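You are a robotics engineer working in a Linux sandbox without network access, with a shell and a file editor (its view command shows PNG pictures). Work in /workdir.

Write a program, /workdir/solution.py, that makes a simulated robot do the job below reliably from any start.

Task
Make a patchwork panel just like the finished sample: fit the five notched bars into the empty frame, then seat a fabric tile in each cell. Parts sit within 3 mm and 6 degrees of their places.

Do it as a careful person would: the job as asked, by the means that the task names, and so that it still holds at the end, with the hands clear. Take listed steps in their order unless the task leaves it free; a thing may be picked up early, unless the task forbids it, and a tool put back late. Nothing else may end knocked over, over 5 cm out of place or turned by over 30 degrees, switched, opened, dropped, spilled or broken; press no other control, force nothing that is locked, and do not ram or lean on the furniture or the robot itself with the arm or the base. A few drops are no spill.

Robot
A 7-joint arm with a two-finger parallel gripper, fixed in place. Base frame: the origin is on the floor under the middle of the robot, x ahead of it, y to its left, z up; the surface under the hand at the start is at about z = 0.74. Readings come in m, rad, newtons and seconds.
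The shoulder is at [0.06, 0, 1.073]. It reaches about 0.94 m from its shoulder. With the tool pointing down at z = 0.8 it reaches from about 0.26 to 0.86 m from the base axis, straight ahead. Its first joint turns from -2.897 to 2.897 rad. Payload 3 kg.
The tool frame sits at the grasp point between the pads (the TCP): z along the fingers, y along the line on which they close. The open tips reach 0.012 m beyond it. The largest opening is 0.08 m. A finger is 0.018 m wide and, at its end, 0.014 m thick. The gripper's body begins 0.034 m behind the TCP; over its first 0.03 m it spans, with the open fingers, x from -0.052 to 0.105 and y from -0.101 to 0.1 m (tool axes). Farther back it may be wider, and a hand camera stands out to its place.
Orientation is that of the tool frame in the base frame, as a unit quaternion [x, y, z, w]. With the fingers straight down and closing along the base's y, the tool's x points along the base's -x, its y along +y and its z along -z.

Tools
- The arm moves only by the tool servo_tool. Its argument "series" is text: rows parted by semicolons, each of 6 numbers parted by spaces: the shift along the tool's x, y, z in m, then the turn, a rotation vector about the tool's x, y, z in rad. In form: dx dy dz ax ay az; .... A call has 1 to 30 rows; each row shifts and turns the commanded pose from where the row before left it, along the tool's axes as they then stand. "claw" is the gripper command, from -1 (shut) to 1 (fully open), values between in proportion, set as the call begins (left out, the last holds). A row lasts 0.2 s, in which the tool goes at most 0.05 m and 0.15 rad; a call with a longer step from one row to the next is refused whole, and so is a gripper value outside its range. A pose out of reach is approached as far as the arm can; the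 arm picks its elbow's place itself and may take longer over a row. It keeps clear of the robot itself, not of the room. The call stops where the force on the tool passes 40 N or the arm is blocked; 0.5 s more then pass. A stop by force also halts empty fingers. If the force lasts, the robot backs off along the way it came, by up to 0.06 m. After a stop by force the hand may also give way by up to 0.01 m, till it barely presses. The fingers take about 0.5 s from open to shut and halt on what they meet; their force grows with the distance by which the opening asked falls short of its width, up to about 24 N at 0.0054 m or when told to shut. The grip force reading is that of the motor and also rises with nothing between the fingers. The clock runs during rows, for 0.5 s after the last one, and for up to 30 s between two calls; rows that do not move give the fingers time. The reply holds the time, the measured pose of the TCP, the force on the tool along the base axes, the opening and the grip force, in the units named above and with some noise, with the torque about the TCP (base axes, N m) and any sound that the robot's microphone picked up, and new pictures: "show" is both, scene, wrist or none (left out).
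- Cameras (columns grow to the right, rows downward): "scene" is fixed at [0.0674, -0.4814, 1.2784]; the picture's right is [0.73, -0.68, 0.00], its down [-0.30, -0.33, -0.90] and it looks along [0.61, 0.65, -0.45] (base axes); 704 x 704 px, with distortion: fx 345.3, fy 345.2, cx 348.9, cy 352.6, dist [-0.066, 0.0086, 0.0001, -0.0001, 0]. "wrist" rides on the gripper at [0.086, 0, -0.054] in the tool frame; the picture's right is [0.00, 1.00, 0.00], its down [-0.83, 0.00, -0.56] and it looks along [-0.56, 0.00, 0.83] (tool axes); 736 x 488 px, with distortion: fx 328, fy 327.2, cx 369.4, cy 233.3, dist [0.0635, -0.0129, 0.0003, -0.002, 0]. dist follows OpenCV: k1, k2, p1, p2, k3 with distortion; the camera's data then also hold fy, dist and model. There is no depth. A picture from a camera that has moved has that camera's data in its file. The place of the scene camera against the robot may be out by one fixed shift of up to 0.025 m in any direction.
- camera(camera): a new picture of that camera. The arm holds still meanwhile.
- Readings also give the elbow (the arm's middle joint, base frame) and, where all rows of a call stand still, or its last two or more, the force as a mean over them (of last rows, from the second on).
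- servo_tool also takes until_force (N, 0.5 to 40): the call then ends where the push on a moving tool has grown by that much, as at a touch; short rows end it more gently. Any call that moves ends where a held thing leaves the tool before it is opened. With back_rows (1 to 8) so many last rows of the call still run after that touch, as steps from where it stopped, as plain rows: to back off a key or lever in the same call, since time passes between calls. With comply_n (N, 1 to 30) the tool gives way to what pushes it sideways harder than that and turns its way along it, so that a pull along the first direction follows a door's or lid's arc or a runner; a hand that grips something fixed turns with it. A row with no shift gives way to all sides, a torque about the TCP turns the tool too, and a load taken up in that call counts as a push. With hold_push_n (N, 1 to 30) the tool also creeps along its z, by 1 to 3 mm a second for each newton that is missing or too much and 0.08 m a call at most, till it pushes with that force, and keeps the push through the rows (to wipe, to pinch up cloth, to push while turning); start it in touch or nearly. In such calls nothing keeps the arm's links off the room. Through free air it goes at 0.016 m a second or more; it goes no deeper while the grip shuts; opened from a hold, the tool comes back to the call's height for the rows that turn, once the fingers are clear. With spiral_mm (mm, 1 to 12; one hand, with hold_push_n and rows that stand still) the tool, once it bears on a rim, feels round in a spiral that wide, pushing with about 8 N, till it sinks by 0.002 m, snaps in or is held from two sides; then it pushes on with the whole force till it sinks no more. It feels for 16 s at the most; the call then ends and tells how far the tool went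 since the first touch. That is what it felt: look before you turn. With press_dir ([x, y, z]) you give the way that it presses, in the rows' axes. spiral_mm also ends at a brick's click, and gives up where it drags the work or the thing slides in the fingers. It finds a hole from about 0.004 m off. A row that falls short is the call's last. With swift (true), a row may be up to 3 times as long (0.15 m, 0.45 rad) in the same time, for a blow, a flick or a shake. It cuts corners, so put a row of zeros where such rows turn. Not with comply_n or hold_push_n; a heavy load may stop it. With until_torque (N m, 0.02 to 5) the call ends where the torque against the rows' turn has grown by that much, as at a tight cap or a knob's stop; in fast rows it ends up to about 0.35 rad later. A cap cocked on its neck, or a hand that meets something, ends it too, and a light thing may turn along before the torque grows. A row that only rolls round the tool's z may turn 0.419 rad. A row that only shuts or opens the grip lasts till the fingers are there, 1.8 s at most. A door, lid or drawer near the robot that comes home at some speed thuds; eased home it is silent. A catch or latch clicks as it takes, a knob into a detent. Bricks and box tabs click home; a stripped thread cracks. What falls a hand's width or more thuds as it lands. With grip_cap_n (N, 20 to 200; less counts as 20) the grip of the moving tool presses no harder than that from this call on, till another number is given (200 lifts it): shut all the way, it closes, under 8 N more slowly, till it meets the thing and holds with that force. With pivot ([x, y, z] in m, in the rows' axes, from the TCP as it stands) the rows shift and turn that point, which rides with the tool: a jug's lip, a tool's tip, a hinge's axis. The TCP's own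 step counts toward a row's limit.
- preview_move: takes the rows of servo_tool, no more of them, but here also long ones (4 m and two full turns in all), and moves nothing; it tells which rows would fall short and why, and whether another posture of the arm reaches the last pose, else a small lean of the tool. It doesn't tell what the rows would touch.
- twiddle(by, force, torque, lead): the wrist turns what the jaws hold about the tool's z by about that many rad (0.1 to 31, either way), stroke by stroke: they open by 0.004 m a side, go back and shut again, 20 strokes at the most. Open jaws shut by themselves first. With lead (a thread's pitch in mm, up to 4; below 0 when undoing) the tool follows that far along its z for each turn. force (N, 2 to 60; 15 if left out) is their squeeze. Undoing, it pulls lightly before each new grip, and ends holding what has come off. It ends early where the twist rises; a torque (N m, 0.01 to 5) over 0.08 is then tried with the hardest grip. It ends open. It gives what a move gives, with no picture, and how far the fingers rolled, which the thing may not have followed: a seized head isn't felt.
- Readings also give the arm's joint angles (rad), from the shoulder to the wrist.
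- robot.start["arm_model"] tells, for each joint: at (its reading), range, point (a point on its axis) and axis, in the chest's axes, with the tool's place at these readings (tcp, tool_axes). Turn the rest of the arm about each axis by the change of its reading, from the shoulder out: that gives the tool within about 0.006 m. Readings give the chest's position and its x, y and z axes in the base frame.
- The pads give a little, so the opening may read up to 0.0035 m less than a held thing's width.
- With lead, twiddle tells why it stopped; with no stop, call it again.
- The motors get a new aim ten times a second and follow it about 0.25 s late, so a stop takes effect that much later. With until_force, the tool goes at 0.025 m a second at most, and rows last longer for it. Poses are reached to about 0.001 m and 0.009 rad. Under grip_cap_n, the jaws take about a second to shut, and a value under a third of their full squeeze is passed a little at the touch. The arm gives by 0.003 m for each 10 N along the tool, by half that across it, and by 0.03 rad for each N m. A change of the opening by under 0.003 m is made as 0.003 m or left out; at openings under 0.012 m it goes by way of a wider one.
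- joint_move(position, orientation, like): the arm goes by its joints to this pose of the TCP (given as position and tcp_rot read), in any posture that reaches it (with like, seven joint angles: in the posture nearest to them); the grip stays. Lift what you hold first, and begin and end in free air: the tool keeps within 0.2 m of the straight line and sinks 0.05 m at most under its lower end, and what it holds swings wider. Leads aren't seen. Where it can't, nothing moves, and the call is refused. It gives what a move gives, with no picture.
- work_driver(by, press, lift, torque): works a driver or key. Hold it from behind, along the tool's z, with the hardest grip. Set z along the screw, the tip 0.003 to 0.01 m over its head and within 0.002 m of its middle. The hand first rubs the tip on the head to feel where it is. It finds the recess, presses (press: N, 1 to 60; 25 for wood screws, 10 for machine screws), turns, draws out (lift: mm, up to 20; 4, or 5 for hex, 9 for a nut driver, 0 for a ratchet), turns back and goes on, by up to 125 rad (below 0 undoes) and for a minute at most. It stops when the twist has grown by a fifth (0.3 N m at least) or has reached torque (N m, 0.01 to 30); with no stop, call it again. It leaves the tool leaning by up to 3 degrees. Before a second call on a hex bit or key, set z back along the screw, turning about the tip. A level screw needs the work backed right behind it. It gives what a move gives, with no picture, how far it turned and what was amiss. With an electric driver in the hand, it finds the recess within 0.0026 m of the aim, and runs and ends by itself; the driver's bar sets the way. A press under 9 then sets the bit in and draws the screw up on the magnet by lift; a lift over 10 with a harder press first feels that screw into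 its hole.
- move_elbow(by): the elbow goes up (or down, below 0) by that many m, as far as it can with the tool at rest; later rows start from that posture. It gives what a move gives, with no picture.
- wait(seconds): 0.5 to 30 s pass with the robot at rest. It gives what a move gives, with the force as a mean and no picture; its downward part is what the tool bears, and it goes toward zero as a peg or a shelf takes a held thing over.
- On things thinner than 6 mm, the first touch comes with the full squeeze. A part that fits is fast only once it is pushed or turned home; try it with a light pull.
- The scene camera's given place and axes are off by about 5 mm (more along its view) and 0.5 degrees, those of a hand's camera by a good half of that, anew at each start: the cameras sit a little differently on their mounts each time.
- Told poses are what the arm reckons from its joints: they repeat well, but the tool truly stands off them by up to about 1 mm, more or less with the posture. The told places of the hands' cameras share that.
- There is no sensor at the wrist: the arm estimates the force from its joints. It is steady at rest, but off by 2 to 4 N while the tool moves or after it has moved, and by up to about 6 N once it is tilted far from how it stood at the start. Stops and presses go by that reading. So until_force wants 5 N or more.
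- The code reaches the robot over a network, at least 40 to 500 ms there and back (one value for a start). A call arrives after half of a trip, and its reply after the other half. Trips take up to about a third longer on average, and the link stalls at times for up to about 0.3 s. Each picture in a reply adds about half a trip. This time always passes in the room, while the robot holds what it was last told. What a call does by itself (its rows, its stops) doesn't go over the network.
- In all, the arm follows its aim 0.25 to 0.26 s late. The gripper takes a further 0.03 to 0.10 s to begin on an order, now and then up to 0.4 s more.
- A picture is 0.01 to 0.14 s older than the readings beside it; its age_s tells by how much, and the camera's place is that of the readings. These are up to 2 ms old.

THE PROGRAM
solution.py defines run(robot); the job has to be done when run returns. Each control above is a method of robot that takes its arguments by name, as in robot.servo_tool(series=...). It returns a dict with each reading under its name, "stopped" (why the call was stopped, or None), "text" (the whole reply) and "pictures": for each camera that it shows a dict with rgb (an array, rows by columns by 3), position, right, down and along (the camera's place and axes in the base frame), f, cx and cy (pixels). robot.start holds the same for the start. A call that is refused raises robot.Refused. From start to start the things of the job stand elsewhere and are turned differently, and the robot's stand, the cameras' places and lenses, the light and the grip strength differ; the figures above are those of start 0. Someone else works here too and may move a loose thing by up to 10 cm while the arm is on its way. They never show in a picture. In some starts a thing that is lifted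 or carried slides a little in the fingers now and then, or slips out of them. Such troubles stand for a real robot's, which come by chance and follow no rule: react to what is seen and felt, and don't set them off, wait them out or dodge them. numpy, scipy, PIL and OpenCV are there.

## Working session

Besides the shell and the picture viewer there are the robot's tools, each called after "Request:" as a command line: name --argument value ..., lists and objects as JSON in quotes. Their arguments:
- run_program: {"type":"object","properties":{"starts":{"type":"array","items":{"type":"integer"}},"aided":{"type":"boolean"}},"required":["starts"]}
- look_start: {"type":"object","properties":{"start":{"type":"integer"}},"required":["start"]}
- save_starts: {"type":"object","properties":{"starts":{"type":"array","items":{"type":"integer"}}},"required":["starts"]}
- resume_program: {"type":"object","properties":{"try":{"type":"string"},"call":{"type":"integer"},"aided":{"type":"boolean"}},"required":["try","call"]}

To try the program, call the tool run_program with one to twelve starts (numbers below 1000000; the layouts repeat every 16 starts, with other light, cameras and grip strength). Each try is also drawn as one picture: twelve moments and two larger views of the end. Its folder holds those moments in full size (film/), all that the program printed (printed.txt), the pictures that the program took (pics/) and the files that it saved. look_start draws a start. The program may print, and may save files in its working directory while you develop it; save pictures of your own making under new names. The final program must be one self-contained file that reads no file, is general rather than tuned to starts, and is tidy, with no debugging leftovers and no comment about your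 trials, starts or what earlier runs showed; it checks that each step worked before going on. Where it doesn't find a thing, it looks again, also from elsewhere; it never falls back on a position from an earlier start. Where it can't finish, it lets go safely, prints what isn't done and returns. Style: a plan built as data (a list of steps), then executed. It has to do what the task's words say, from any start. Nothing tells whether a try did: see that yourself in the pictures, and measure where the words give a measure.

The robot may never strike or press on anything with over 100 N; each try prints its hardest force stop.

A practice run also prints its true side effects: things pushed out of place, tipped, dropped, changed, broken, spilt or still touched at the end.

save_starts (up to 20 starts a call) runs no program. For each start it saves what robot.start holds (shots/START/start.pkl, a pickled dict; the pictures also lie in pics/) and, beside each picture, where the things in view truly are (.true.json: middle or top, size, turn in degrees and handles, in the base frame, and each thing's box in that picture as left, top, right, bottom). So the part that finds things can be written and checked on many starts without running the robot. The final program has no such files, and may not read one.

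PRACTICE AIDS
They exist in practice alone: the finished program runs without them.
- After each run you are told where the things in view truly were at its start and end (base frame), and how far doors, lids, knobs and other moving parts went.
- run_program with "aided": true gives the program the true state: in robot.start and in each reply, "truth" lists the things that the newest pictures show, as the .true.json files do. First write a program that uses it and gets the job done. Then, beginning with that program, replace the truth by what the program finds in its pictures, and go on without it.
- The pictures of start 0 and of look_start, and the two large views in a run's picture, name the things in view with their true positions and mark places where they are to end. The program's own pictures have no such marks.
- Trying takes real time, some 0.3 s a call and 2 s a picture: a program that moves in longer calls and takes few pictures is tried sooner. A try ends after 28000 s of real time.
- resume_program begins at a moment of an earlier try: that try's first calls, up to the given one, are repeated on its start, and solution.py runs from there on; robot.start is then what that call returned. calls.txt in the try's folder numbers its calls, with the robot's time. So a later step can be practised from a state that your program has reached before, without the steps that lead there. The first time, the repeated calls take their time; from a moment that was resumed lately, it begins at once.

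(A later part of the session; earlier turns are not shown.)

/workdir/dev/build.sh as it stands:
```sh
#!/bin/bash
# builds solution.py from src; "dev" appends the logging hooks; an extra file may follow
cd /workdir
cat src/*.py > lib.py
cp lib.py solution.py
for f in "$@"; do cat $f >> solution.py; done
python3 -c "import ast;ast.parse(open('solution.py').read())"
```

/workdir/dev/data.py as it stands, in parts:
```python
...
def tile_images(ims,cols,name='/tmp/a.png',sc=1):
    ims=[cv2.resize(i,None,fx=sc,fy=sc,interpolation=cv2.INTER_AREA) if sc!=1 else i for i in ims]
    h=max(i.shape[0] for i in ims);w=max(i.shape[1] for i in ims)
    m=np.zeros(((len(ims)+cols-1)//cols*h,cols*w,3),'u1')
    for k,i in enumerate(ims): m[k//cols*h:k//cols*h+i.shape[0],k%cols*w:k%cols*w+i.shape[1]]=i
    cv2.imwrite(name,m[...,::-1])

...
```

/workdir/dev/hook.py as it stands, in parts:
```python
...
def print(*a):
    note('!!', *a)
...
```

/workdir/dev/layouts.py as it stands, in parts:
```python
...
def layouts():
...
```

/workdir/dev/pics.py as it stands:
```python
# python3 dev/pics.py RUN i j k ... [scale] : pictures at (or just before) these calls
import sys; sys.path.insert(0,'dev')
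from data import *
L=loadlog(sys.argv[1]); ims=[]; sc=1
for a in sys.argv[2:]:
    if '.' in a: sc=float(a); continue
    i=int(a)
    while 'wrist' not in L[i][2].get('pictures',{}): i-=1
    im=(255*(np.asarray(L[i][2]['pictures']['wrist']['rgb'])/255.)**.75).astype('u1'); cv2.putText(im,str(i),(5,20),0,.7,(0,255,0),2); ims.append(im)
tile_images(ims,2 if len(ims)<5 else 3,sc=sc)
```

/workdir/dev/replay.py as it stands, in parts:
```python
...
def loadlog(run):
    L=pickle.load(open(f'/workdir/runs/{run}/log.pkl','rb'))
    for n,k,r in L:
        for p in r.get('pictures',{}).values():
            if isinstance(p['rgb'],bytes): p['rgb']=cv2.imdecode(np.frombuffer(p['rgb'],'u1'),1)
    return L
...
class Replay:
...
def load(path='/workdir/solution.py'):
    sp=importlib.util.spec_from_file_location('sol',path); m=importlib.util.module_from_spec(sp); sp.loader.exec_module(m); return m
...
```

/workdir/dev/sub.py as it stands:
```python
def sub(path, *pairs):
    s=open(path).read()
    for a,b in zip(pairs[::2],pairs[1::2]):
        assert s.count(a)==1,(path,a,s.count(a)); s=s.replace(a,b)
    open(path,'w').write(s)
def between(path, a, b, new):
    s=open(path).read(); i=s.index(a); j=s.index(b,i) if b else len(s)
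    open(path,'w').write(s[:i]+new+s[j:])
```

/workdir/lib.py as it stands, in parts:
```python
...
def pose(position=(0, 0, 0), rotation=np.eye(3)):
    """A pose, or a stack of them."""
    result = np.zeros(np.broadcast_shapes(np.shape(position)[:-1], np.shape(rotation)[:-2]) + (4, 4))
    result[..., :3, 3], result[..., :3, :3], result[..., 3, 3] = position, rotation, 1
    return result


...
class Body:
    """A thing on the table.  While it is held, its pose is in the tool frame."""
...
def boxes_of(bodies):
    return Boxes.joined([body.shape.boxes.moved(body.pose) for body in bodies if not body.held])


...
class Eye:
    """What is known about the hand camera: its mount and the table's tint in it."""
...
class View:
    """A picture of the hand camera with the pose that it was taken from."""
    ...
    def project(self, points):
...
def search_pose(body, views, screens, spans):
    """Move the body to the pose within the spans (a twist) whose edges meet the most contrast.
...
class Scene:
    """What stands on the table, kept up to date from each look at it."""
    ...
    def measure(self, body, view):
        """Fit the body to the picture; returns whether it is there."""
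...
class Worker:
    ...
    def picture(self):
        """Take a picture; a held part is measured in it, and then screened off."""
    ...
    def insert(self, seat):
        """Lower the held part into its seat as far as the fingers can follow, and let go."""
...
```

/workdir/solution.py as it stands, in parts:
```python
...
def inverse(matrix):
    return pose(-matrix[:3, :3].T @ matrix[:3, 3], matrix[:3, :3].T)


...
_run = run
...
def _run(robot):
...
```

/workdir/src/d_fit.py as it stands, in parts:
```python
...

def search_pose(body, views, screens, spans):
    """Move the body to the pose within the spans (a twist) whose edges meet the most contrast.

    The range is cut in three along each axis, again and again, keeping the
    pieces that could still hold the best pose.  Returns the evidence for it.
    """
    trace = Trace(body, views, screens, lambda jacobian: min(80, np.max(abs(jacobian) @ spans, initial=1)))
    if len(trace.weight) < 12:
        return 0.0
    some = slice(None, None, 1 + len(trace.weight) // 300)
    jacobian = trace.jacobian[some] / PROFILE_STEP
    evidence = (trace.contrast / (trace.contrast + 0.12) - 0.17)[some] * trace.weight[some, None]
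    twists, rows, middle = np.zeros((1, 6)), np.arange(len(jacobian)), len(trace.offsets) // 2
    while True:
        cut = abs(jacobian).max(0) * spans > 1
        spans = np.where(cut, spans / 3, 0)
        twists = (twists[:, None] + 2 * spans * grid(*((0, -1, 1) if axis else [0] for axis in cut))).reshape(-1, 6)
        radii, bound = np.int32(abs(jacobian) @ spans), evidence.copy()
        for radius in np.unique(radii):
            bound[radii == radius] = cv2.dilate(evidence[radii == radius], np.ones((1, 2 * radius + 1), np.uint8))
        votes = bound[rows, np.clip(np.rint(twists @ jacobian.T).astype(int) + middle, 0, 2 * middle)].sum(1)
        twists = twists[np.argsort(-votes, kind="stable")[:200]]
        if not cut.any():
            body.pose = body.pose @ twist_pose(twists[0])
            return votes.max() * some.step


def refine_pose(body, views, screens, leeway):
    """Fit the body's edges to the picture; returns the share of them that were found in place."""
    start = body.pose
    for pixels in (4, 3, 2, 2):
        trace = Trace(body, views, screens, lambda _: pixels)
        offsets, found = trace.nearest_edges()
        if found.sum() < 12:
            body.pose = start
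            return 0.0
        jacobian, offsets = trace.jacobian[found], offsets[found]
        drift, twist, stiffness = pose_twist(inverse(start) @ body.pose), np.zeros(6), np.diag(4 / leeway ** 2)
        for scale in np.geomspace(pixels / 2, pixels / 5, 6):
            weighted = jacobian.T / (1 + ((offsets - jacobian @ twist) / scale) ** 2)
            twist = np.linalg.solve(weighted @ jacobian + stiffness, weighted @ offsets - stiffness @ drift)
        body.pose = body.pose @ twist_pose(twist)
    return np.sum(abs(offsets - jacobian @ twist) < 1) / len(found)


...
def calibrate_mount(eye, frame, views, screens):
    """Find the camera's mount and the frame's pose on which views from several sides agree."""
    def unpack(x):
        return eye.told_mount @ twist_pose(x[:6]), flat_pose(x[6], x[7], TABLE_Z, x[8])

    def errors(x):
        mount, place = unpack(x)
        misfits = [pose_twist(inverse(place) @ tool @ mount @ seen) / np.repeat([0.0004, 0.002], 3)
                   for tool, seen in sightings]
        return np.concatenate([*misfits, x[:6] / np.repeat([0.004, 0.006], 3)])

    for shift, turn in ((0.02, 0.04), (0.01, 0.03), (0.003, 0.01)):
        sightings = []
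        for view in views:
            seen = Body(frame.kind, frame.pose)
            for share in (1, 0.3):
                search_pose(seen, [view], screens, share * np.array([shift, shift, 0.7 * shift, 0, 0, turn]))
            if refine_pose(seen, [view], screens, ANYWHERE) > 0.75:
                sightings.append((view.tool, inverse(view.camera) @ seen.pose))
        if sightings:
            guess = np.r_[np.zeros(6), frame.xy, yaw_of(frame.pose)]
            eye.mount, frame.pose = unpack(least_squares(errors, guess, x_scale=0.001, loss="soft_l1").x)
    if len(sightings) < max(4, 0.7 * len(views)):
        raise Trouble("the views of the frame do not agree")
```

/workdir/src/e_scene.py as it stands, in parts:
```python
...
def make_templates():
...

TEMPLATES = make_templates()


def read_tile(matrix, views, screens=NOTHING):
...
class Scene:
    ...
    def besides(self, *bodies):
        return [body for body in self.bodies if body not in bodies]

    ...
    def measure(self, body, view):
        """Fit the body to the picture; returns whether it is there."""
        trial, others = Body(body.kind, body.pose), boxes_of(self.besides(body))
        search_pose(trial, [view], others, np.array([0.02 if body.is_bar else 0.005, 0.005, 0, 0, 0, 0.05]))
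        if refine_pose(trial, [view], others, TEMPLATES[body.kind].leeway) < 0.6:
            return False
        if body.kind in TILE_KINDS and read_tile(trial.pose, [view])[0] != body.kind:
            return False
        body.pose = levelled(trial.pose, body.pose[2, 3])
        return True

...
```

```bash
cd /workdir && ls runs | tail -30; cat runs/021_start18/trace.txt | head -90
```

```text
015_start18
015_start29
016_start0
016_start17
016_start19
016_start20
016_start21
016_start29
017_start0
018_start0
018_start19
018_start20
018_start21
019_start23
019_start24
019_start26
019_start27
019_start28
019_start30
019_start31
019_start33
020_start22
020_start23
020_start24
020_start25
020_start26
021_start18
021_start28
021_start29
021_start30
   0 explore
   0  survey
  28  update gone new easel(0.897 0.108 0.740 -2) frame(0.710 0.169 0.740 -90) rack(0.723 0.444 0.740 85) short(0.723 0.444 0.755 85) short(0.683 0.448 0.755 85) short(0.644 0.452 0.755 85) long(0.608 0.325 0.740 4) long(0.566 0.602 0.740 -7) yellow(0.542 0.416 0.740 -25) yellow(0.588 -0.248 0.740 11) blue(0.439 0.056 0.740 12) red(0.647 -0.033 0.740 36) red(0.871 -0.119 0.740 9) two-colour(0.611 -0.148 0.740 97) two-colour(0.758 -0.135 0.740 71) red(0.778 -0.269 0.740 -34) red(0.866 0.299 0.740 32) two-colour(0.774 -0.035 0.740 59) two-colour(0.511 -0.074 0.740 89) blue(0.545 0.094 0.740 -6)
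  30 fit long
  30  fetch long(0.608 0.325 0.740 4)
  30   pick long(0.608 0.325 0.740 4) grip([-13.  -0.  14.] o24 ypr[-0.  0. -0.])
  40    measure_held -> 0.82 w7.3 [1.4 0.1 -2.0 | 0 6 -2]
  40   park
  44    let_go 0.02
  48  pick long(0.485 0.330 0.740 4) grip([ 0.  0. 15.] o24 ypr[0. 0. 0.])
  58   measure_held -> 0.91 w7.6 [0.8 0.2 -0.4 | -0 -26 1]
  58  insert
  60   sight -> 0.95 0.99 [0.1 -0.2 40.4 | 1 10 -1] hand [-0.7 0.1 0.3 | 0 14 -0] F[-0.1, -3.3, 0.3]
  62   sight -> 0.95 0.95 [0.1 -0.3 17.1 | 1 11 -1] hand [-0.8 0.1 0.3 | 0 14 -0] F[-1.7, -2.5, 0.9]
  63    STOP stopped in row 9: touch [0.0, -1.8, 1.0] 0.0076
  64    STOP stopped in row 3: touch [-0.9, -2.6, 1.4] 0.0076
  64   lower -> 4.5
  64   let_go 0.02
  67  press long(0.681 0.169 0.750 90)
  70   STOP stopped in row 12: touch [1.1, 0.2, -0.5] 0.0
  71    STOP stopped in row 4: touch [-1.8, -2.2, 1.4] 0.0
  71   lower -> 10.6
  73 !! long bar 1: the part is not seated: it is 5 mm off in height
  73 recover
  73  take_stock
  73 fit long
  73  pick long(0.566 0.602 0.740 -7) grip([ 0.  0. 15.] o24 ypr[180.   0.   0.])
  83   measure_held -> 0.97 w7.6 [-0.7 -0.2 -1.3 | 0 10 -3]
  83  insert
  85   sight -> 0.96 1.00 [1.9 -1.5 36.8 | -10 -12 2] hand [0.6 -0.0 0.5 | 0 -6 2] F[-0.4, -2.5, 1.3]
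  86   STOP stopped in row 5: touch [-1.1, -3.0, -0.2] 0.0076
  86 !! long bar 1: the arm was stopped: stopped in row 5: the force on the tool changed by as much as was asked; the commanded pose now lies on the row's line, as far along as the tool got
  86 recover
  87  take_stock
  87  park
  91   STOP stopped in row 6: touch [-1.0, -2.4, -0.1] 0.0076
  91   let_go 0.02
  95 fit long
  95  pick long(0.485 0.230 0.740 -90) grip([ 0.  0. 15.] o24 ypr[180.   0.   0.])
 104   measure_held -> 0.96 w7.6 [-0.7 -0.3 -0.0 | 0 2 1]
 104  insert
 106   sight -> 0.98 1.00 [1.2 -0.4 40.2 | -3 0 -3] hand [0.2 -0.0 0.1 | 0 -1 0] F[-1.1, -2.1, -1.5]
 107   STOP stopped in row 6: touch [-0.2, -1.3, 0.4] 0.0076
 107 !! long bar 1: the arm was stopped: stopped in row 6: the force on the tool changed by as much as was asked; the commanded pose now lies on the row's line, as far along as the tool got
 107 recover
 108  take_stock
 108  park
 112   STOP stopped in row 6: touch [0.9, -1.1, -0.7] 0.0076
 112   let_go 0.02
 116 fit long
 116  pick long(0.485 0.230 0.740 -90) grip([ 0.  0. 15.] o24 ypr[180.   0.   0.])
 126   measure_held -> 0.95 w7.6 [-0.7 -0.2 0.4 | -0 3 0]
 126  insert
 128   sight -> 0.95 1.00 [1.4 -0.5 40.7 | 1 1 -1] hand [0.1 -0.0 0.1 | -0 -1 1] F[-0.9, -2.6, -0.1]
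 129   STOP stopped in row 6: touch [-2.0, -3.6, 2.4] 0.0076
 129 !! long bar 1: the arm was stopped: stopped in row 6: the force on the tool changed by as much as was asked; the commanded pose now lies on the row's line, as far along as the tool got
 129 recover
 130  take_stock
 130  park
 134   STOP stopped in row 6: touch [0.8, -1.8, 0.7] 0.0076
 134   let_go 0.02
 138 fit long
 138  pick long(0.485 0.230 0.740 -90) grip([ 0.  0. 15.] o24 ypr[180.   0.   0.])
 148   measure_held -> 0.96 w7.6 [-1.0 -0.2 0.5 | -0 7 1]
 148  insert
 150   sight -> 0.94 1.00 [-1.0 0.3 40.6 | 2 2 -2] hand [0.2 -0.0 0.1 | -0 -1 0] F[-0.4, -1.6, -0.6]
 151   STOP stopped in row 6: touch [0.9, -1.7, 0.7] 0.0076
 151 !! long bar 1: the arm was stopped: stopped in row 6: the force on the tool changed by as much as was asked; the commanded pose now lies on the row's line, as far along as the tool got
 151 !! ended gave up on: long bar 1
 151 END clock 308.2 cpu 19
```

```bash
cd /workdir && python3 dev/pics.py 021_start18 58 60 62 85 0.9; python3 - <<'E'
import sys; sys.path.insert(0,'dev')
from data import *
L=loadlog('021_start18')
for i in range(56,76):
    n,k,r=L[i]; print(i,n,{a:b for a,b in k.items() if a!='series'},np.round(r['position'],4),r['force'],r['gripper_width'],r['stopped'], r['text'][-150:] if 'sound' in r['text'] or 'heard' in r['text'] else '')
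E
ls runs/021_start18 runs/021_start18/film
```

```text
56 servo_tool {} [0.4793 0.3302 0.7671] [0.4, -0.8, -0.8] 0.0076 None 
57 servo_tool {} [0.4789 0.3305 0.8046] [0.8, -1.3, -0.4] 0.0076 None 
58 servo_tool {'show': 'wrist'} [0.4791 0.3305 0.8046] [0.7, -1.2, -0.2] 0.0076 None 
59 servo_tool {} [0.6813 0.1695 0.8052] [-0.1, -3.3, 0.3] 0.0076 None 
60 servo_tool {'show': 'wrist'} [0.6813 0.1695 0.8052] [-0.1, -3.3, 0.3] 0.0076 None 
61 servo_tool {'until_force': 10} [0.6811 0.1695 0.7814] [-1.7, -2.5, 0.8] 0.0076 None 
62 servo_tool {'show': 'wrist'} [0.6812 0.1696 0.7818] [-1.7, -2.5, 0.9] 0.0076 None 
63 servo_tool {'until_force': 10} [0.6818 0.1697 0.7696] [0.0, -1.8, 1.0] 0.0076 stopped in row 9: the force on the tool changed by as much as was asked; the commanded pose now lies on the row's line, as far along as the tool got 
64 servo_tool {'until_force': 10} [0.6819 0.1697 0.7696] [-0.9, -2.6, 1.4] 0.0076 stopped in row 3: the force on the tool changed by as much as was asked; the commanded pose now lies on the row's line, as far along as the tool got 
65 servo_tool {'claw': np.float64(-0.5499999999999999)} [0.6819 0.1697 0.7695] [0.0, -2.4, 0.2] 0.0175 None 
66 servo_tool {} [0.6811 0.1696 0.7817] [-0.3, -1.7, 0.0] 0.0175 None 
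67 servo_tool {} [0.6807 0.1695 0.8309] [-1.1, -1.5, -0.6] 0.0175 None 
68 servo_tool {'claw': -1.0} [0.6811 0.1698 0.8317] [-0.4, -2.0, -0.6] 0.0 None 
69 servo_tool {} [0.6803 0.169  0.7961] [-1.3, -0.9, 1.0] 0.0 None 
70 servo_tool {'until_force': 9} [0.6808 0.1689 0.7816] [1.1, 0.2, -0.5] 0.0 stopped in row 12: the force on the tool changed by as much as was asked; the commanded pose now lies on the row's line, as far along as the tool got 
71 servo_tool {'until_force': 9} [0.6806 0.1689 0.7816] [-1.8, -2.2, 1.4] 0.0 stopped in row 4: the force on the tool changed by as much as was asked; the commanded pose now lies on the row's line, as far along as the tool got 
72 servo_tool {'hold_push_n': 8} [0.6814 0.1696 0.7813] [1.0, 0.7, 6.3] 0.0 None 
73 servo_tool {} [0.6792 0.1681 0.821 ] [0.4, -2.1, -1.0] 0.0 None 
74 servo_tool {} [0.5657 0.6009 0.8103] [0.4, -2.5, 0.1] 0.0 None 
75 servo_tool {'claw': np.float64(-0.4)} [0.5657 0.6008 0.8104] [0.4, -2.4, 0.3] 0.0241 None 
runs/021_start18:
calls.txt
film
film.png
log.pkl
pics
printed.txt
solution.py
trace.txt

runs/021_start18/film:
00_0s.png
01_19s.png
02_41s.png
03_60s.png
04_91s.png
05_108s.png
06_128s.png
07_155s.png
08_190s.png
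09_223s.png
10_266s.png
11_308s.png
```

View /tmp/a.png

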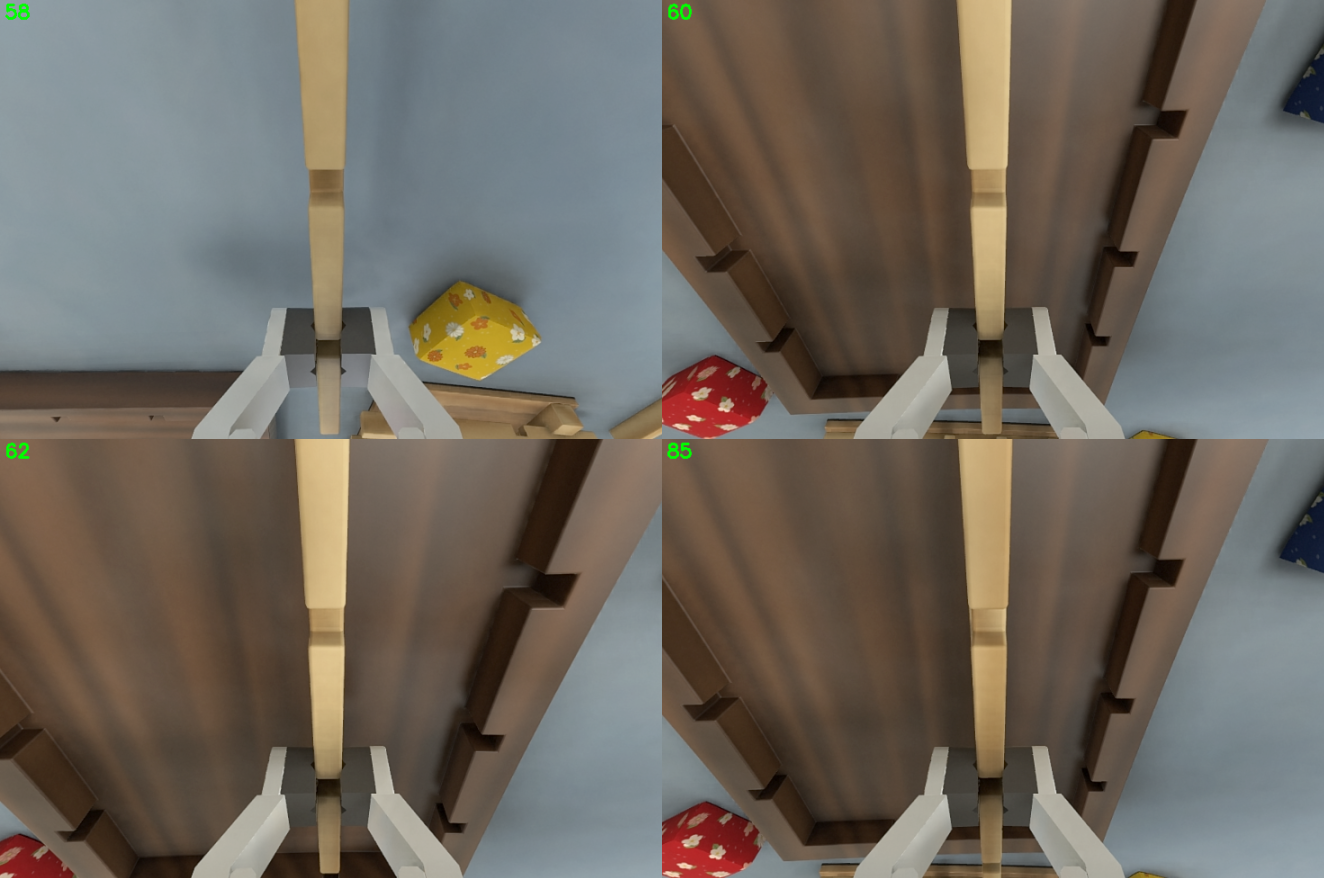

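```bash
cd /workdir && cat dev/layouts.py | head -30; python3 - <<'E'
import pickle
L=pickle.load(open('dev/layouts.pkl','rb')); print(type(L)); 
try:
    for b in L[2] if 2 in L else L[18]: print(b[0], b[1][:3,3].round(3) if hasattr(b[1],'shape') else b[1])
except Exception as e: print(e)
E
cat runs/021_start29/trace.txt | grep -n -B12 -A8 '!!' | head -80; python3 dev/pics.py 021_start18 33 40 47 51 0.9
```

```text
# true layouts as Bodies (easel and rack from the truth where listed, else from the pictures)
import sys,time,os; sys.path.insert(0,'dev')
from data import *
def layouts():
    if os.path.exists('dev/layouts.pkl'): return {s:[Body(*b) for b in B] for s,B in pickle.load(open('dev/layouts.pkl','rb')).items()}
    out={}
    for s in range(16,32):
        eye,V,T=survey(s); B=[]
        for t in T:
            n=t['name']; c=t['centre']; a=np.radians(t['yaw'])
            k='long' if 'long' in n else 'short' if 'short' in n else 'red' if 'tile' in n else 'frame' if 'empty' in n else 'rack' if 'rest' in n else 'easel'
            P=flat_pose(*c[:2],.755 if k in BAR_LENGTH and c[2]>.76 else .74,a)
            if k=='easel': P=P@flat_pose(0,0,0,QUARTER)@flat_pose(-.092,0,0)
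            if not any(np.hypot(*(b.xy-P[:2,3]))<.01 and b.kind==k for b in B): B.append(Body(k,P))
        out[s%16]=[(b.kind,b.pose) for b in B]
    pickle.dump(out,open('dev/layouts.pkl','wb')); return layouts()
def draw(B,extra=(),sc=420):
    im=np.full((int(1.3*sc),int(1.0*sc),3),255,'u1')
    f=lambda p:np.int32(np.c_[(p[:,0]-.2)*sc,(.7-p[:,1])*sc]*16)
    cv2.circle(im,tuple(f(np.array([[.06,0]]))[0].tolist()),int(.8*sc*16),(200,200,200),1,cv2.LINE_AA,4)
    for b in B:
        for c in b.shape.boxes.moved(b.pose).lattice(): cv2.polylines(im,[cv2.convexHull(f(c))],True,(200,0,0) if b.is_bar else (0,0,0),1,cv2.LINE_AA,4)
    for bx in extra:
        for c in bx.lattice(): cv2.polylines(im,[cv2.convexHull(f(c))],True,(0,160,0),1,cv2.LINE_AA,4)
    return im
if __name__=='__main__':
    A=layouts()
    for s,B in A.items(): print(s,len(B),sorted(Counter(b.kind for b in B).items()))
    tile_images([draw(A[s]) for s in (1,4,5,6,7,8,9,11)],4)
<class 'dict'>
frame [0.71 0.17 0.74]
rack [0.723 0.445 0.74 ]
short [0.723 0.445 0.755]
short [0.684 0.448 0.755]
short [0.644 0.452 0.755]
long [0.608 0.325 0.74 ]
long [0.566 0.602 0.74 ]
yellow [0.543 0.416 0.74 ]
yellow [ 0.589 -0.248  0.74 ]
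red [ 0.648 -0.033  0.74 ]
red [0.867 0.3   0.74 ]
red [ 0.778 -0.269  0.74 ]
two-colour [ 0.758 -0.135  0.74 ]
red [ 0.871 -0.119  0.74 ]
two-colour [ 0.611 -0.148  0.74 ]
two-colour [ 0.774 -0.035  0.74 ]
two-colour [ 0.511 -0.074  0.74 ]
blue [0.545 0.094 0.74 ]
blue [0.438 0.056 0.74 ]
77- 192   lower -> -0.0
78- 192   let_go 0.05
79- 195  press red(0.564 0.109 0.750 -18)
80- 198   STOP stopped in row 13: touch [0.1, 0.3, 1.5] 0.0
81- 199 pick blue(0.603 0.481 0.740 26) grip([ 0.  0. 20.] o64 ypr[0. 0. 0.])
82- 208  measure_held -> 0.91 w47.2 [1.3 0.1 0.0 | -0 -9 1]
83- 209 let_go 0.08
84- 223 pick two-colour(0.412 -0.172 0.740 -145) grip([ 0.  0. 20.] o64 ypr[90.  0.  0.])
85- 235  measure_held -> 0.97 w47.2 [-0.3 0.6 0.5 | -2 0 -1]
86- 237 let_go 0.08
87- 251 pick yellow(0.409 -0.354 0.740 8) grip([ 0.  0. 20.] o64 ypr[0. 0. 0.])
88- 262  STOP stopped in row 2: the held thing left the tool [-0.6, 0.6, -0.2] 0.0
89: 262 !! ended the arm was stopped: stopped in row 2: the held thing left the tool; the commanded pose is now the measured one
90- 262 END clock 416.0 cpu 12
```

View /tmp/a.png

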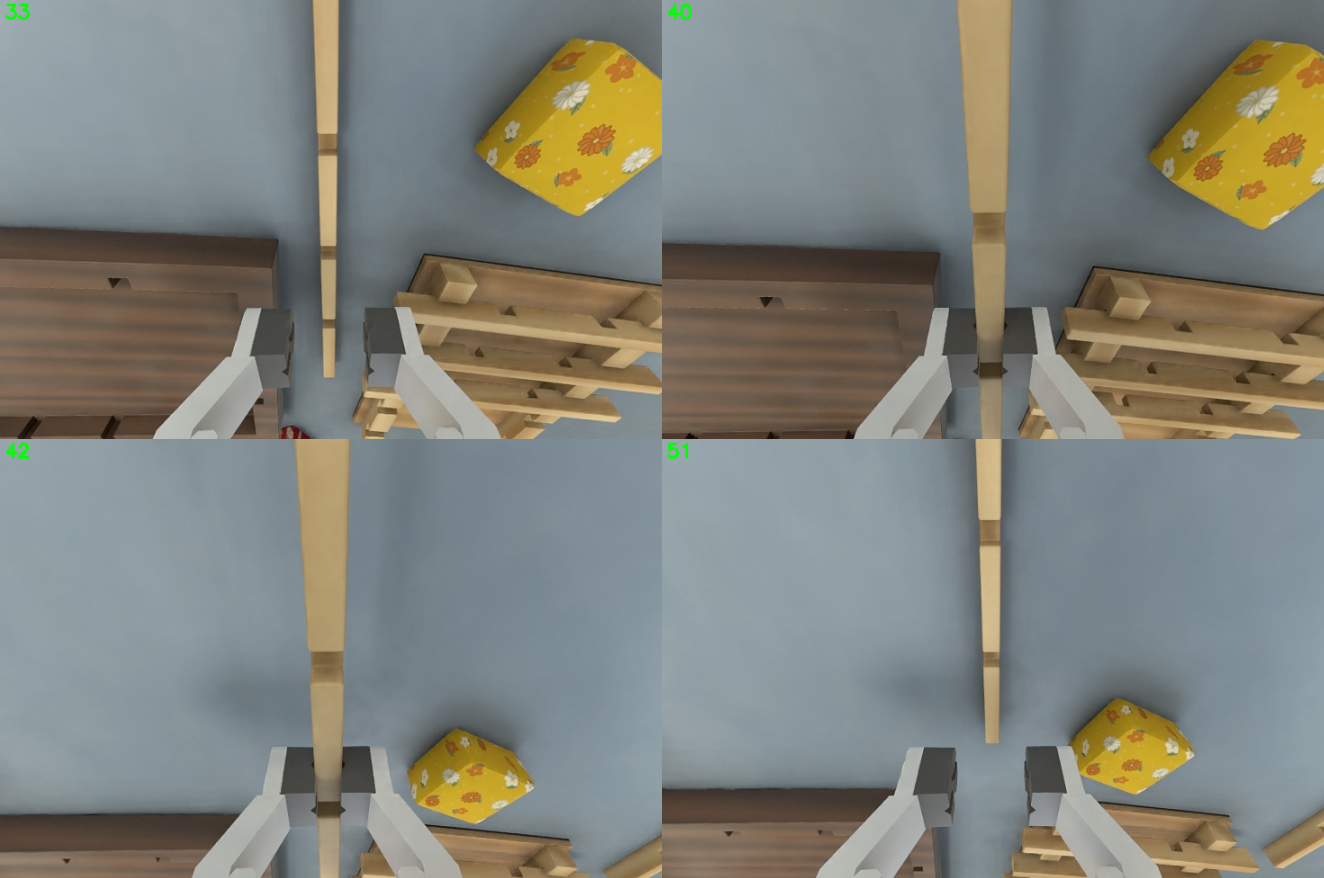

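```bash
cd /workdir && head -40 runs/021_start29/trace.txt | cut -c1-200 | tail -36
```

```text
  29  pick long(0.700 0.318 0.755 -85) grip([ 0.  0. 15.] o24 ypr[180.   0.   0.])
  38   measure_held -> 0.89 w7.4 [-0.3 -0.2 -0.5 | -0 1 -1]
  38  insert
  40   sight -> 0.99 0.99 [-0.7 0.6 38.8 | -0 4 1] hand [0.1 -0.0 -1.4 | 0 -1 -0] F[-0.5, -0.4, 0.6]
  42   sight -> 0.99 0.96 [-0.2 0.3 17.3 | -5 -3 2] hand [-0.0 -0.0 -1.5 | 0 0 -0] F[0.5, -0.4, 1.4]
  43   lower -> 0.2
  43   let_go 0.02
  46  press long(0.619 0.001 0.750 -18)
  49   STOP stopped in row 13: touch [-0.1, 0.1, 1.8] 0.0
  50 fit long
  50  pick long(0.739 0.322 0.755 -85) grip([ 0.  0. 15.] o24 ypr[180.   0.   0.])
  60   measure_held -> 0.84 w7.4 [0.1 -0.2 -0.3 | 0 3 -2]
  60  insert
  62   sight -> 1.00 1.00 [-0.5 0.1 38.5 | 3 -1 0] hand [-0.2 -0.0 -1.4 | -0 1 -0] F[-0.2, -0.1, 0.8]
  64   sight -> 0.98 1.00 [-0.1 0.0 17.5 | -4 4 1] hand [-0.3 -0.0 -1.5 | -0 2 0] F[-0.3, -0.6, 0.5]
  65   lower -> 0.0
  65   let_go 0.02
  68  press long(0.637 0.055 0.750 -18)
  71   STOP stopped in row 13: touch [-0.3, -0.5, 1.9] 0.0
  72 fit short
  72  pick short(0.580 0.308 0.755 -85) grip([ 5. -0. 15.] o24 ypr[180.   0.   0.])
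  81   measure_held -> 0.97 w7.2 [-0.6 -0.3 -0.1 | 0 18 -1]
  81  insert
  83   sight -> 0.97 0.91 [0.8 0.3 41.1 | 6 -16 -4] hand [0.4 -0.0 0.5 | 0 -19 0] F[-0.3, 0.6, 0.8]
  85   sight -> 0.99 0.91 [0.2 0.3 17.5 | 1 -4 6] hand [0.3 -0.0 0.7 | 0 -17 1] F[0.1, -1.2, 0.9]
  87   sight -> 1.00 0.90 [-0.5 -0.0 17.3 | -2 6 -3] hand [0.3 -0.0 0.8 | -0 -15 1] F[0.1, -0.8, 0.5]
  89   sight -> 1.00 0.89 [-0.5 -0.0 17.4 | -2 7 -3] hand [0.4 -0.0 0.8 | -0 -14 1] F[0.1, -0.8, 0.5]
  90    STOP stopped in row 9: touch [-0.6, -0.5, 1.1] 0.0072
  91   lower -> 0.2
  91   let_go 0.02
  94  press short(0.573 0.046 0.750 -108)
  97   STOP stopped in row 13: touch [-1.4, -0.2, 3.3] 0.0
  98 fit short
  98  pick short(0.620 0.311 0.755 -85) grip([ 5. -0. 15.] o24 ypr[180.   0.   0.])
 110   measure_held -> 0.85 w7.2 [-0.0 -0.2 -0.5 | 0 31 -1]
 110  insert
```

```bash
cd /workdir
cat > dev/drops.py <<'E'
import sys; sys.path.insert(0,'dev')
from data import *
def cases(pattern='*'):
    for f in sorted(glob.glob(f'runs/{pattern}/drops.pkl')):
        run=f.split('/')[1]; mount,tint,D=pickle.load(open(f,'rb')); L=loadlog(run)
        eye=Eye(L[0][2]); eye.mount,eye.tint=mount,tint
        for kind,spot,idx,known in D:
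            sc=Scene()
            for k,p,s in known: b=Body(k,p); b.seat=s; sc.bodies.append(b)
            V=[View(L[i][2],eye) for i in idx if 'wrist' in L[i][2].get('pictures',{})]
            yield run,kind,np.array(spot),V,sc
if __name__=='__main__':
    ims=[]
    for run,kind,spot,V,sc in cases(sys.argv[1]):
        v=V[0]; c=v.project(np.r_[spot,0.76]).astype(int); im=(255*(np.asarray(v.picture['rgb'])/255.)**.75).astype('u1')
        im=cv2.getRectSubPix(im,(300,300),tuple(map(float,c))); cv2.putText(im,run[4:]+' '+kind,(5,20),0,.5,(0,255,0),1); ims.append(im)
    tile_images(ims,5)
E
python3 dev/drops.py '021*'
```

```text
(no output)
```

View /tmp/a.png

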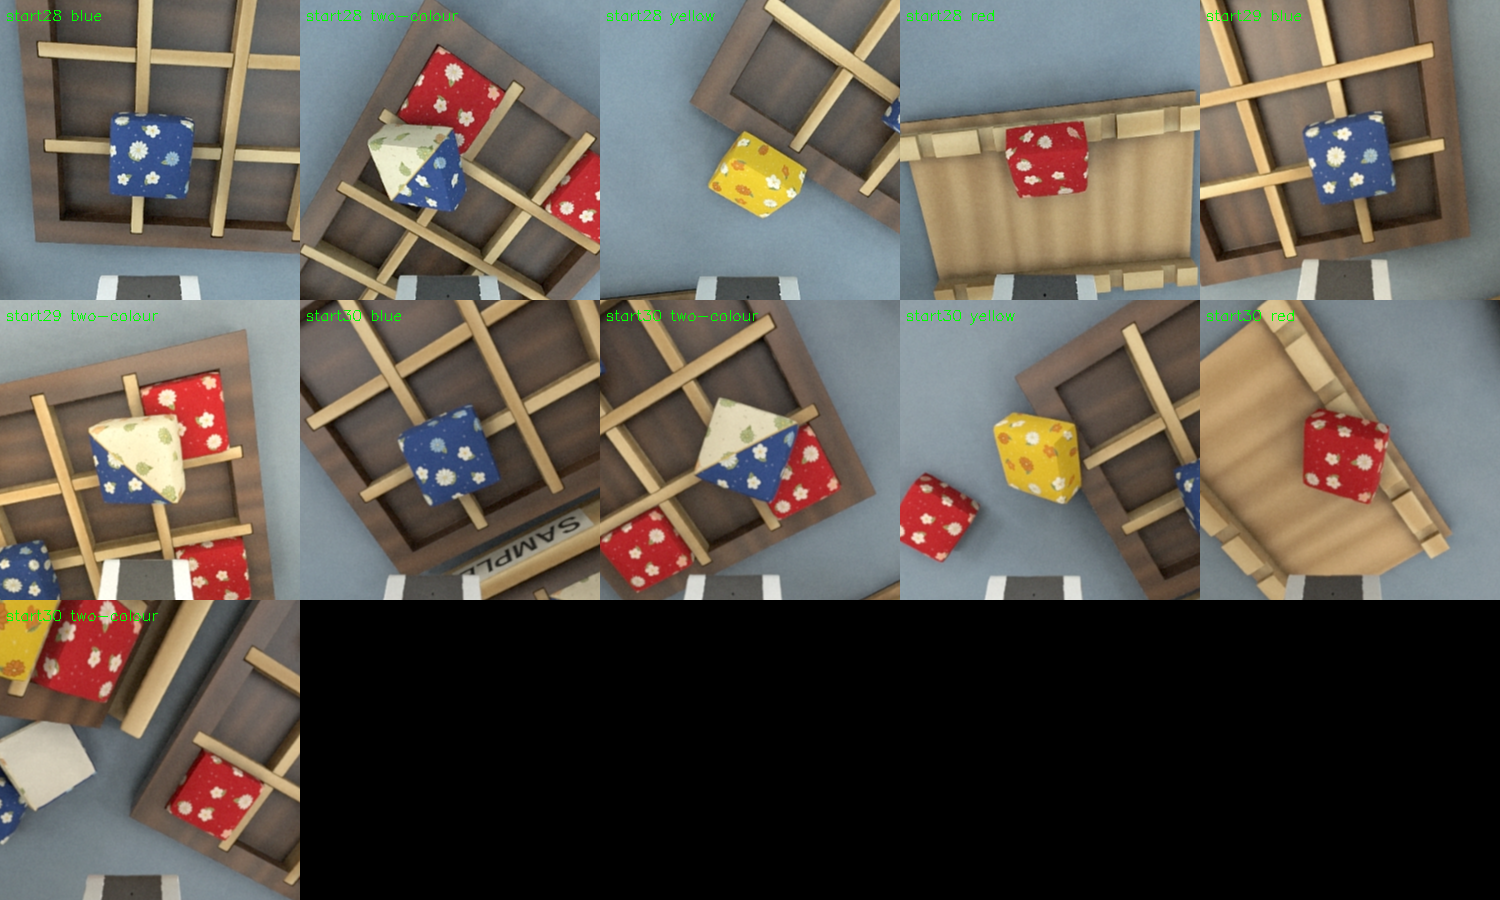

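```bash
cd /workdir && cat dev/replay.py dev/probe.py; python3 - <<'E'
import sys; sys.path.insert(0,'dev')
from sub import *
sub('src/e_scene.py','''        trial, others = Body(body.kind, body.pose), boxes_of(self.besides(body))
        search_pose(trial, [view], others, np.array([0.02 if body.is_bar else 0.005, 0.005, 0, 0, 0, 0.05]))
''','''        others, spans = boxes_of(self.besides(body)), np.array([0.02 if body.is_bar else 0.005, 0.005, 0, 0, 0, 0.05])
        # A bar looks much the same from notch to notch, so it is tried all along its line.
        trials = [Body(body.kind, body.pose @ pose((shift, 0, 0))) for shift in (SLIDES if body.is_bar else [0])]
        trial = max(trials, key=lambda trial: search_pose(trial, [view], others, spans))
''','''TEMPLATES = make_templates()
''','''TEMPLATES = make_templates()
SLIDES = np.linspace(-0.08, 0.08, 5)
''')
E
dev/build.sh
```

```text
# python3 dev/replay.py RUNFOLDER [debug]: feeds the logged replies to solution.py; stops where the calls differ
import sys,pickle,importlib.util,numpy as np
import cv2
def loadlog(run):
    L=pickle.load(open(f'/workdir/runs/{run}/log.pkl','rb'))
    for n,k,r in L:
        for p in r.get('pictures',{}).values():
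            if isinstance(p['rgb'],bytes): p['rgb']=cv2.imdecode(np.frombuffer(p['rgb'],'u1'),1)
    return L
class Diverged(BaseException): pass
class Replay:
    class Refused(Exception): pass
    def __init__(s,run,strict=True): s.log=loadlog(run); s.start=s.log[0][2]; s.i=0; s.strict=strict
    def __getattr__(s,name):
        def call(**k):
            s.i+=1
            if s.i>=len(s.log): raise Diverged('end of log')
            n,kk,r=s.log[s.i]
            if n!=name or (s.strict and set(k)!=set(kk)): raise Diverged(f'call {s.i}: {name} {list(k)} vs {n} {list(kk)}')
            if 'refused' in r: raise s.Refused(r['refused'])
            return r
        return call
def load(path='/workdir/solution.py'):
    sp=importlib.util.spec_from_file_location('sol',path); m=importlib.util.module_from_spec(sp); sp.loader.exec_module(m); return m
if __name__=='__main__':
    m=load(); m.ECHO=True; r=Replay(sys.argv[1]); m.LOG=r
    try: getattr(m,'_run',m.run)(r)
    except Diverged as e: print('DIVERGED',e)
# replays a run and hands the worker to a callback after each sight
import sys; sys.path.insert(0,'dev')
import replay as R, numpy as np, cv2
from data import tile_images
def each_sight(run,cb,last=10**9,path='/workdir/solution.py',name='sight'):
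    m=R.load(path); r=R.Replay(run); m.LOG=r; m._print=m.note=lambda *a:None; f=getattr(m.Worker,name)
    def g(w,*a):
        out=f(w,*a); cb(m,w,r.i,out,a)
        if r.i>=last: raise R.Diverged('done')
        return out
    setattr(m.Worker,name,g)
    try: m._run(r)
    except (R.Diverged,m.Trouble) as e: print('stop',e)
def ov(m,view,bodies,sc=3,box=None):
    im=(255*(np.asarray(view.picture['rgb'])/255.)**.7).astype('u1'); im=cv2.resize(im,None,fx=sc,fy=sc,interpolation=cv2.INTER_CUBIC)
    for b in bodies:
        others=m.Boxes.joined([o.shape.boxes.moved(o.pose_in(view)) for o in bodies if o is not b])
        t=m.Trace(b,[view],others,lambda j:2); t.pixels=m.visible_edges(b,view,others)[1]; o,f=t.nearest_edges()
        for p,oo,ff in zip(t.pixels,o,f):
            q=(p+0.5)*sc-0.5; cv2.circle(im,(int(q[0]*16),int(q[1]*16)),20,(0,255,0) if ff and abs(oo)<1 else (255,0,255),-1,cv2.LINE_AA,4)
    return im if box is None else im[box[2]*sc:box[3]*sc,box[0]*sc:box[1]*sc]
```

```bash
cd /workdir && cat > dev/t9.py <<'E'
import sys; sys.path.insert(0,'dev')
import replay as R, numpy as np
np.set_printoptions(precision=1,suppress=True,linewidth=170)
for run in sys.argv[1:]:
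    m=R.load(f'runs/{run}/solution.py'); r=R.Replay(run); m.LOG=r; m._print=m.note=lambda *a:None; f=m.Scene.measure; out=[]
    def g(s,body,view):
        if body.is_bar:
            o=m.boxes_of(s.besides(body)); T=[m.Body(body.kind,body.pose@m.pose((d,0,0))) for d in np.linspace(-.08,.08,5)]
            e=np.array([m.search_pose(t,[view],o,np.array([.02,.005,0,0,0,.05])) for t in T]); x=[(m.inverse(body.pose)@t.pose)[0,3]*1000 for t in T]
            far=[i for i in range(5) if abs(x[i])>5]; out.append((e[2]-max(e[far]),r.i,body.kind,e,np.array(x)))
        return f(s,body,view)
    m.Scene.measure=g
    try: m._run(r)
    except (R.Diverged,m.Trouble) as e: pass
    print(run,len(out))
    for o in sorted(out,key=lambda o:o[0])[:3]: print('  %.1f'%o[0],*o[1:])
E
python3 dev/t9.py 021_start18 020_start22 020_start23 020_start25 & python3 dev/t9.py 020_start24 020_start26 021_start28 021_start29 021_start30 > /tmp/o2; wait; cat /tmp/o2
```

```text
021_start18 6
  0.0 51 long [22.6 22.7 26.6 17.4 11.8] [-64.9 -39.5  -6.3  50.2  79. ]
  6.9 98 long [29.8 38.  44.9 30.4 16.7] [-66.2 -56.3  -0.3  58.1  66. ]
  8.6 119 long [29.4 38.8 47.4 28.8 18.9] [-65.  -55.3   0.8  49.2  60.1]Traceback (most recent call last):
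  File "/workdir/dev/t9.py", line 13, in <module>
    try: m._run(r)
         ~~~~~~^^^
  File "/workdir/runs/020_start24/solution.py", line 1436, in run
    persist(worker, step.name, worker.fit, step.kind, step.seat)
    ~~~~~~~^^^^^^^^^^^^^^^^^^^^^^^^^^^^^^^^^^^^^^^^^^^^^^^^^^^^^
  File "/workdir/runs/020_start24/solution.py", line 1424, in persist
    return action(*arguments)
  File "/workdir/runs/020_start24/solution.py", line 1467, in g
    try: r = f(*a, **k)
             ~^^^^^^^^^
  File "/workdir/runs/020_start24/solution.py", line 1392, in fit
    self.pick(part, way[0])
    ~~~~~~~~~^^^^^^^^^^^^^^
  File "/workdir/runs/020_start24/solution.py", line 1485, in _pick2
    return _pick(w, part, grip)
  File "/workdir/runs/020_start24/solution.py", line 1467, in g
    try: r = f(*a, **k)
             ~^^^^^^^^^
  File "/workdir/runs/020_start24/solution.py", line 1228, in pick
    is_there = self.scene.measure(part, view)
  File "/workdir/dev/t9.py", line 9, in g
    e=np.array([m.search_pose(t,[view],o,np.array([.02,.005,0,0,0,.05])) for t in T]); x=[(m.inverse(body.pose)@t.pose)[0,3]*1000 for t in T]
                ~~~~~~~~~~~~~^^^^^^^^^^^^^^^^^^^^^^^^^^^^^^^^^^^^^^^^^^^
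  File "/workdir/runs/020_start24/solution.py", line 504, in search_pose
    trace = Trace(body, view, screens, lambda jacobian: min(80, np.max(abs(jacobian) @ spans, initial=1)))
  File "/workdir/runs/020_start24/solution.py", line 455, in __init__
    ray = unit(apply(inverse(matrix), view.camera[:3, 3]) - shape.point)
                                      ^^^^^^^^^^^
AttributeError: 'list' object has no attribute 'camera'
Traceback (most recent call last):
  File "/workdir/dev/t9.py", line 13, in <module>
    try: m._run(r)
         ~~~~~~^^^
  File "/workdir/runs/020_start22/solution.py", line 1436, in run
    persist(worker, step.name, worker.fit, step.kind, step.seat)
    ~~~~~~~^^^^^^^^^^^^^^^^^^^^^^^^^^^^^^^^^^^^^^^^^^^^^^^^^^^^^
  File "/workdir/runs/020_start22/solution.py", line 1424, in persist
    return action(*arguments)
  File "/workdir/runs/020_start22/solution.py", line 1467, in g
    try: r = f(*a, **k)
             ~^^^^^^^^^
  File "/workdir/runs/020_start22/solution.py", line 1392, in fit
    self.pick(part, way[0])
    ~~~~~~~~~^^^^^^^^^^^^^^
  File "/workdir/runs/020_start22/solution.py", line 1485, in _pick2
    return _pick(w, part, grip)
  File "/workdir/runs/020_start22/solution.py", line 1467, in g
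    try: r = f(*a, **k)
             ~^^^^^^^^^
  File "/workdir/runs/020_start22/solution.py", line 1228, in pick
    is_there = self.scene.measure(part, view)
  File "/workdir/dev/t9.py", line 9, in g
    e=np.array([m.search_pose(t,[view],o,np.array([.02,.005,0,0,0,.05])) for t in T]); x=[(m.inverse(body.pose)@t.pose)[0,3]*1000 for t in T]
                ~~~~~~~~~~~~~^^^^^^^^^^^^^^^^^^^^^^^^^^^^^^^^^^^^^^^^^^^
  File "/workdir/runs/020_start22/solution.py", line 504, in search_pose
    trace = Trace(body, view, screens, lambda jacobian: min(80, np.max(abs(jacobian) @ spans, initial=1)))
  File "/workdir/runs/020_start22/solution.py", line 455, in __init__
    ray = unit(apply(inverse(matrix), view.camera[:3, 3]) - shape.point)
                                      ^^^^^^^^^^^
AttributeError: 'list' object has no attribute 'camera'
```

```bash
cd /workdir && python3 - <<'E'
import sys; sys.path.insert(0,'dev')
from sub import *
sub('src/d_fit.py','''def search_pose(body, views, screens, spans):
    """Move the body''','''def search_once(body, views, screens, spans):
    """Move the body''','''def refine_pose(body, views, screens, leeway):
''','''def search_pose(body, views, screens, spans):
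    """Search widely, then closely, since the edges' motion is only taken as linear."""
    search_once(body, views, screens, spans)
    return search_once(body, views, screens, 0.25 * spans)


def refine_pose(body, views, screens, leeway):
''','''            for share in (1, 0.3):
                search_pose(seen, [view], screens, share * np.array([shift, shift, 0.7 * shift, 0, 0, turn]))
''','''            search_pose(seen, [view], screens, np.array([shift, shift, 0.7 * shift, 0, 0, turn]))
''')
sub('dev/t9.py','import replay as R, numpy as np','import replay as R, numpy as np, lib','e=np.array([m.search_pose(t,','e=np.array([lib.search_pose(t,')
E
dev/build.sh; sed -i "s#^import sys; sys.path.insert(0,'dev')#import sys; sys.path[:0]=['dev','.']#" dev/t9.py
python3 dev/t9.py 021_start18 020_start22 020_start23 020_start25 2>&1 | tail -20 & python3 dev/t9.py 020_start24 020_start26 021_start28 021_start29 021_start30 > /tmp/o2 2>&1; wait; tail -22 /tmp/o2
```

```text
021_start18 6
  -2.0 51 long [30.7 22.  28.7 15.8 10.9] [-63.4 -39.5  -6.1  50.7  79.8]
  4.4 33 long [37.4 37.  52.5 48.2 29.1] [-57.8 -57.7  -0.7  55.7  78.8]
  9.5 98 long [36.3 34.2 45.8 31.6 22.7] [-65.8 -57.5  -0.2  57.   65.8]
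020_start22 14
  -1.1 132 short [ 3.8  5.2 13.7 14.8 14.2] [-82.  -57.7   0.5  39.   76.2]
  -0.5 160 short [ 3.3  5.  11.8 12.4  9.8] [-92.6 -58.5   0.3  40.7  80.4]
  0.2 189 short [ 4.4  5.4 12.8 12.6  8.7] [-72.3 -56.2  -0.2  37.4  81. ]
020_start23 7
  -0.9 106 short [ 2.6  4.2  9.6 10.5  5.8] [-93.6 -56.    1.7  36.2  78.6]
  -0.9 143 short [ 2.5  4.1  9.6 10.5  5.7] [-96.2 -59.8   1.4  37.7  78.8]
  -0.0 170 short [ 3.8  5.5 10.9 11.   5.4] [-65.1 -36.   -0.2  35.   79.6]
020_start25 9
  4.8 50 long [24.5 30.3 42.5 32.3 37.7] [-66.1 -57.1   0.2  56.7  65.6]
  7.4 145 short [ 4.6 15.1 22.5 14.4 10.6] [-71.6 -54.1   0.5  36.8  77.8]
  7.5 120 short [14.3 15.  22.7 15.1  9.5] [-69.3 -57.7   0.8  37.2  76.3]
020_start24 8
  -0.4 100 short [10.  13.1 12.7  7.5  3.7] [-76.1 -36.4  -0.   33.1  95.7]
  -0.0 130 short [ 8.3 12.1 12.1  6.8  4.1] [-76.3 -38.    0.2  33.6  82.8]
  5.0 56 long [38.1 40.2 45.2 29.1 33.1] [-65.1 -56.6   0.5  48.5  57.7]
020_start26 8
  0.1 142 short [ 4.8  6.8 12.  11.8  9.2] [-63.  -33.1   0.4  40.2  84.1]
  0.4 119 short [ 4.8  6.9 11.9 11.6  9.1] [-63.1 -33.6   0.   41.2  78.1]
  0.9 166 short [ 4.9  6.2 13.8 13.   9.6] [-64.9 -48.    0.3  37.   83. ]
Traceback (most recent call last):
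  File "/workdir/dev/t9.py", line 13, in <module>
    try: m._run(r)
         ~~~~~~^^^
  File "/workdir/runs/021_start28/solution.py", line 1563, in _run
    drop('blue', F(0.05, 0.03)); drop('two-colour', F(-0.06, -0.04), 0.06); drop('yellow', F(0.135, -0.05)); drop('red', apply(rack.pose, (0.05, 0, 0))[:2]); drop('two-colour', F(-0.08, 0.105))
    ~~~~^^^^^^^^^^^^^^^^^^^^^^^
  File "/workdir/runs/021_start28/solution.py", line 1555, in drop
    n = len(LOG); w.scan(where)
TypeError: object of type 'Replay' has no len()
```

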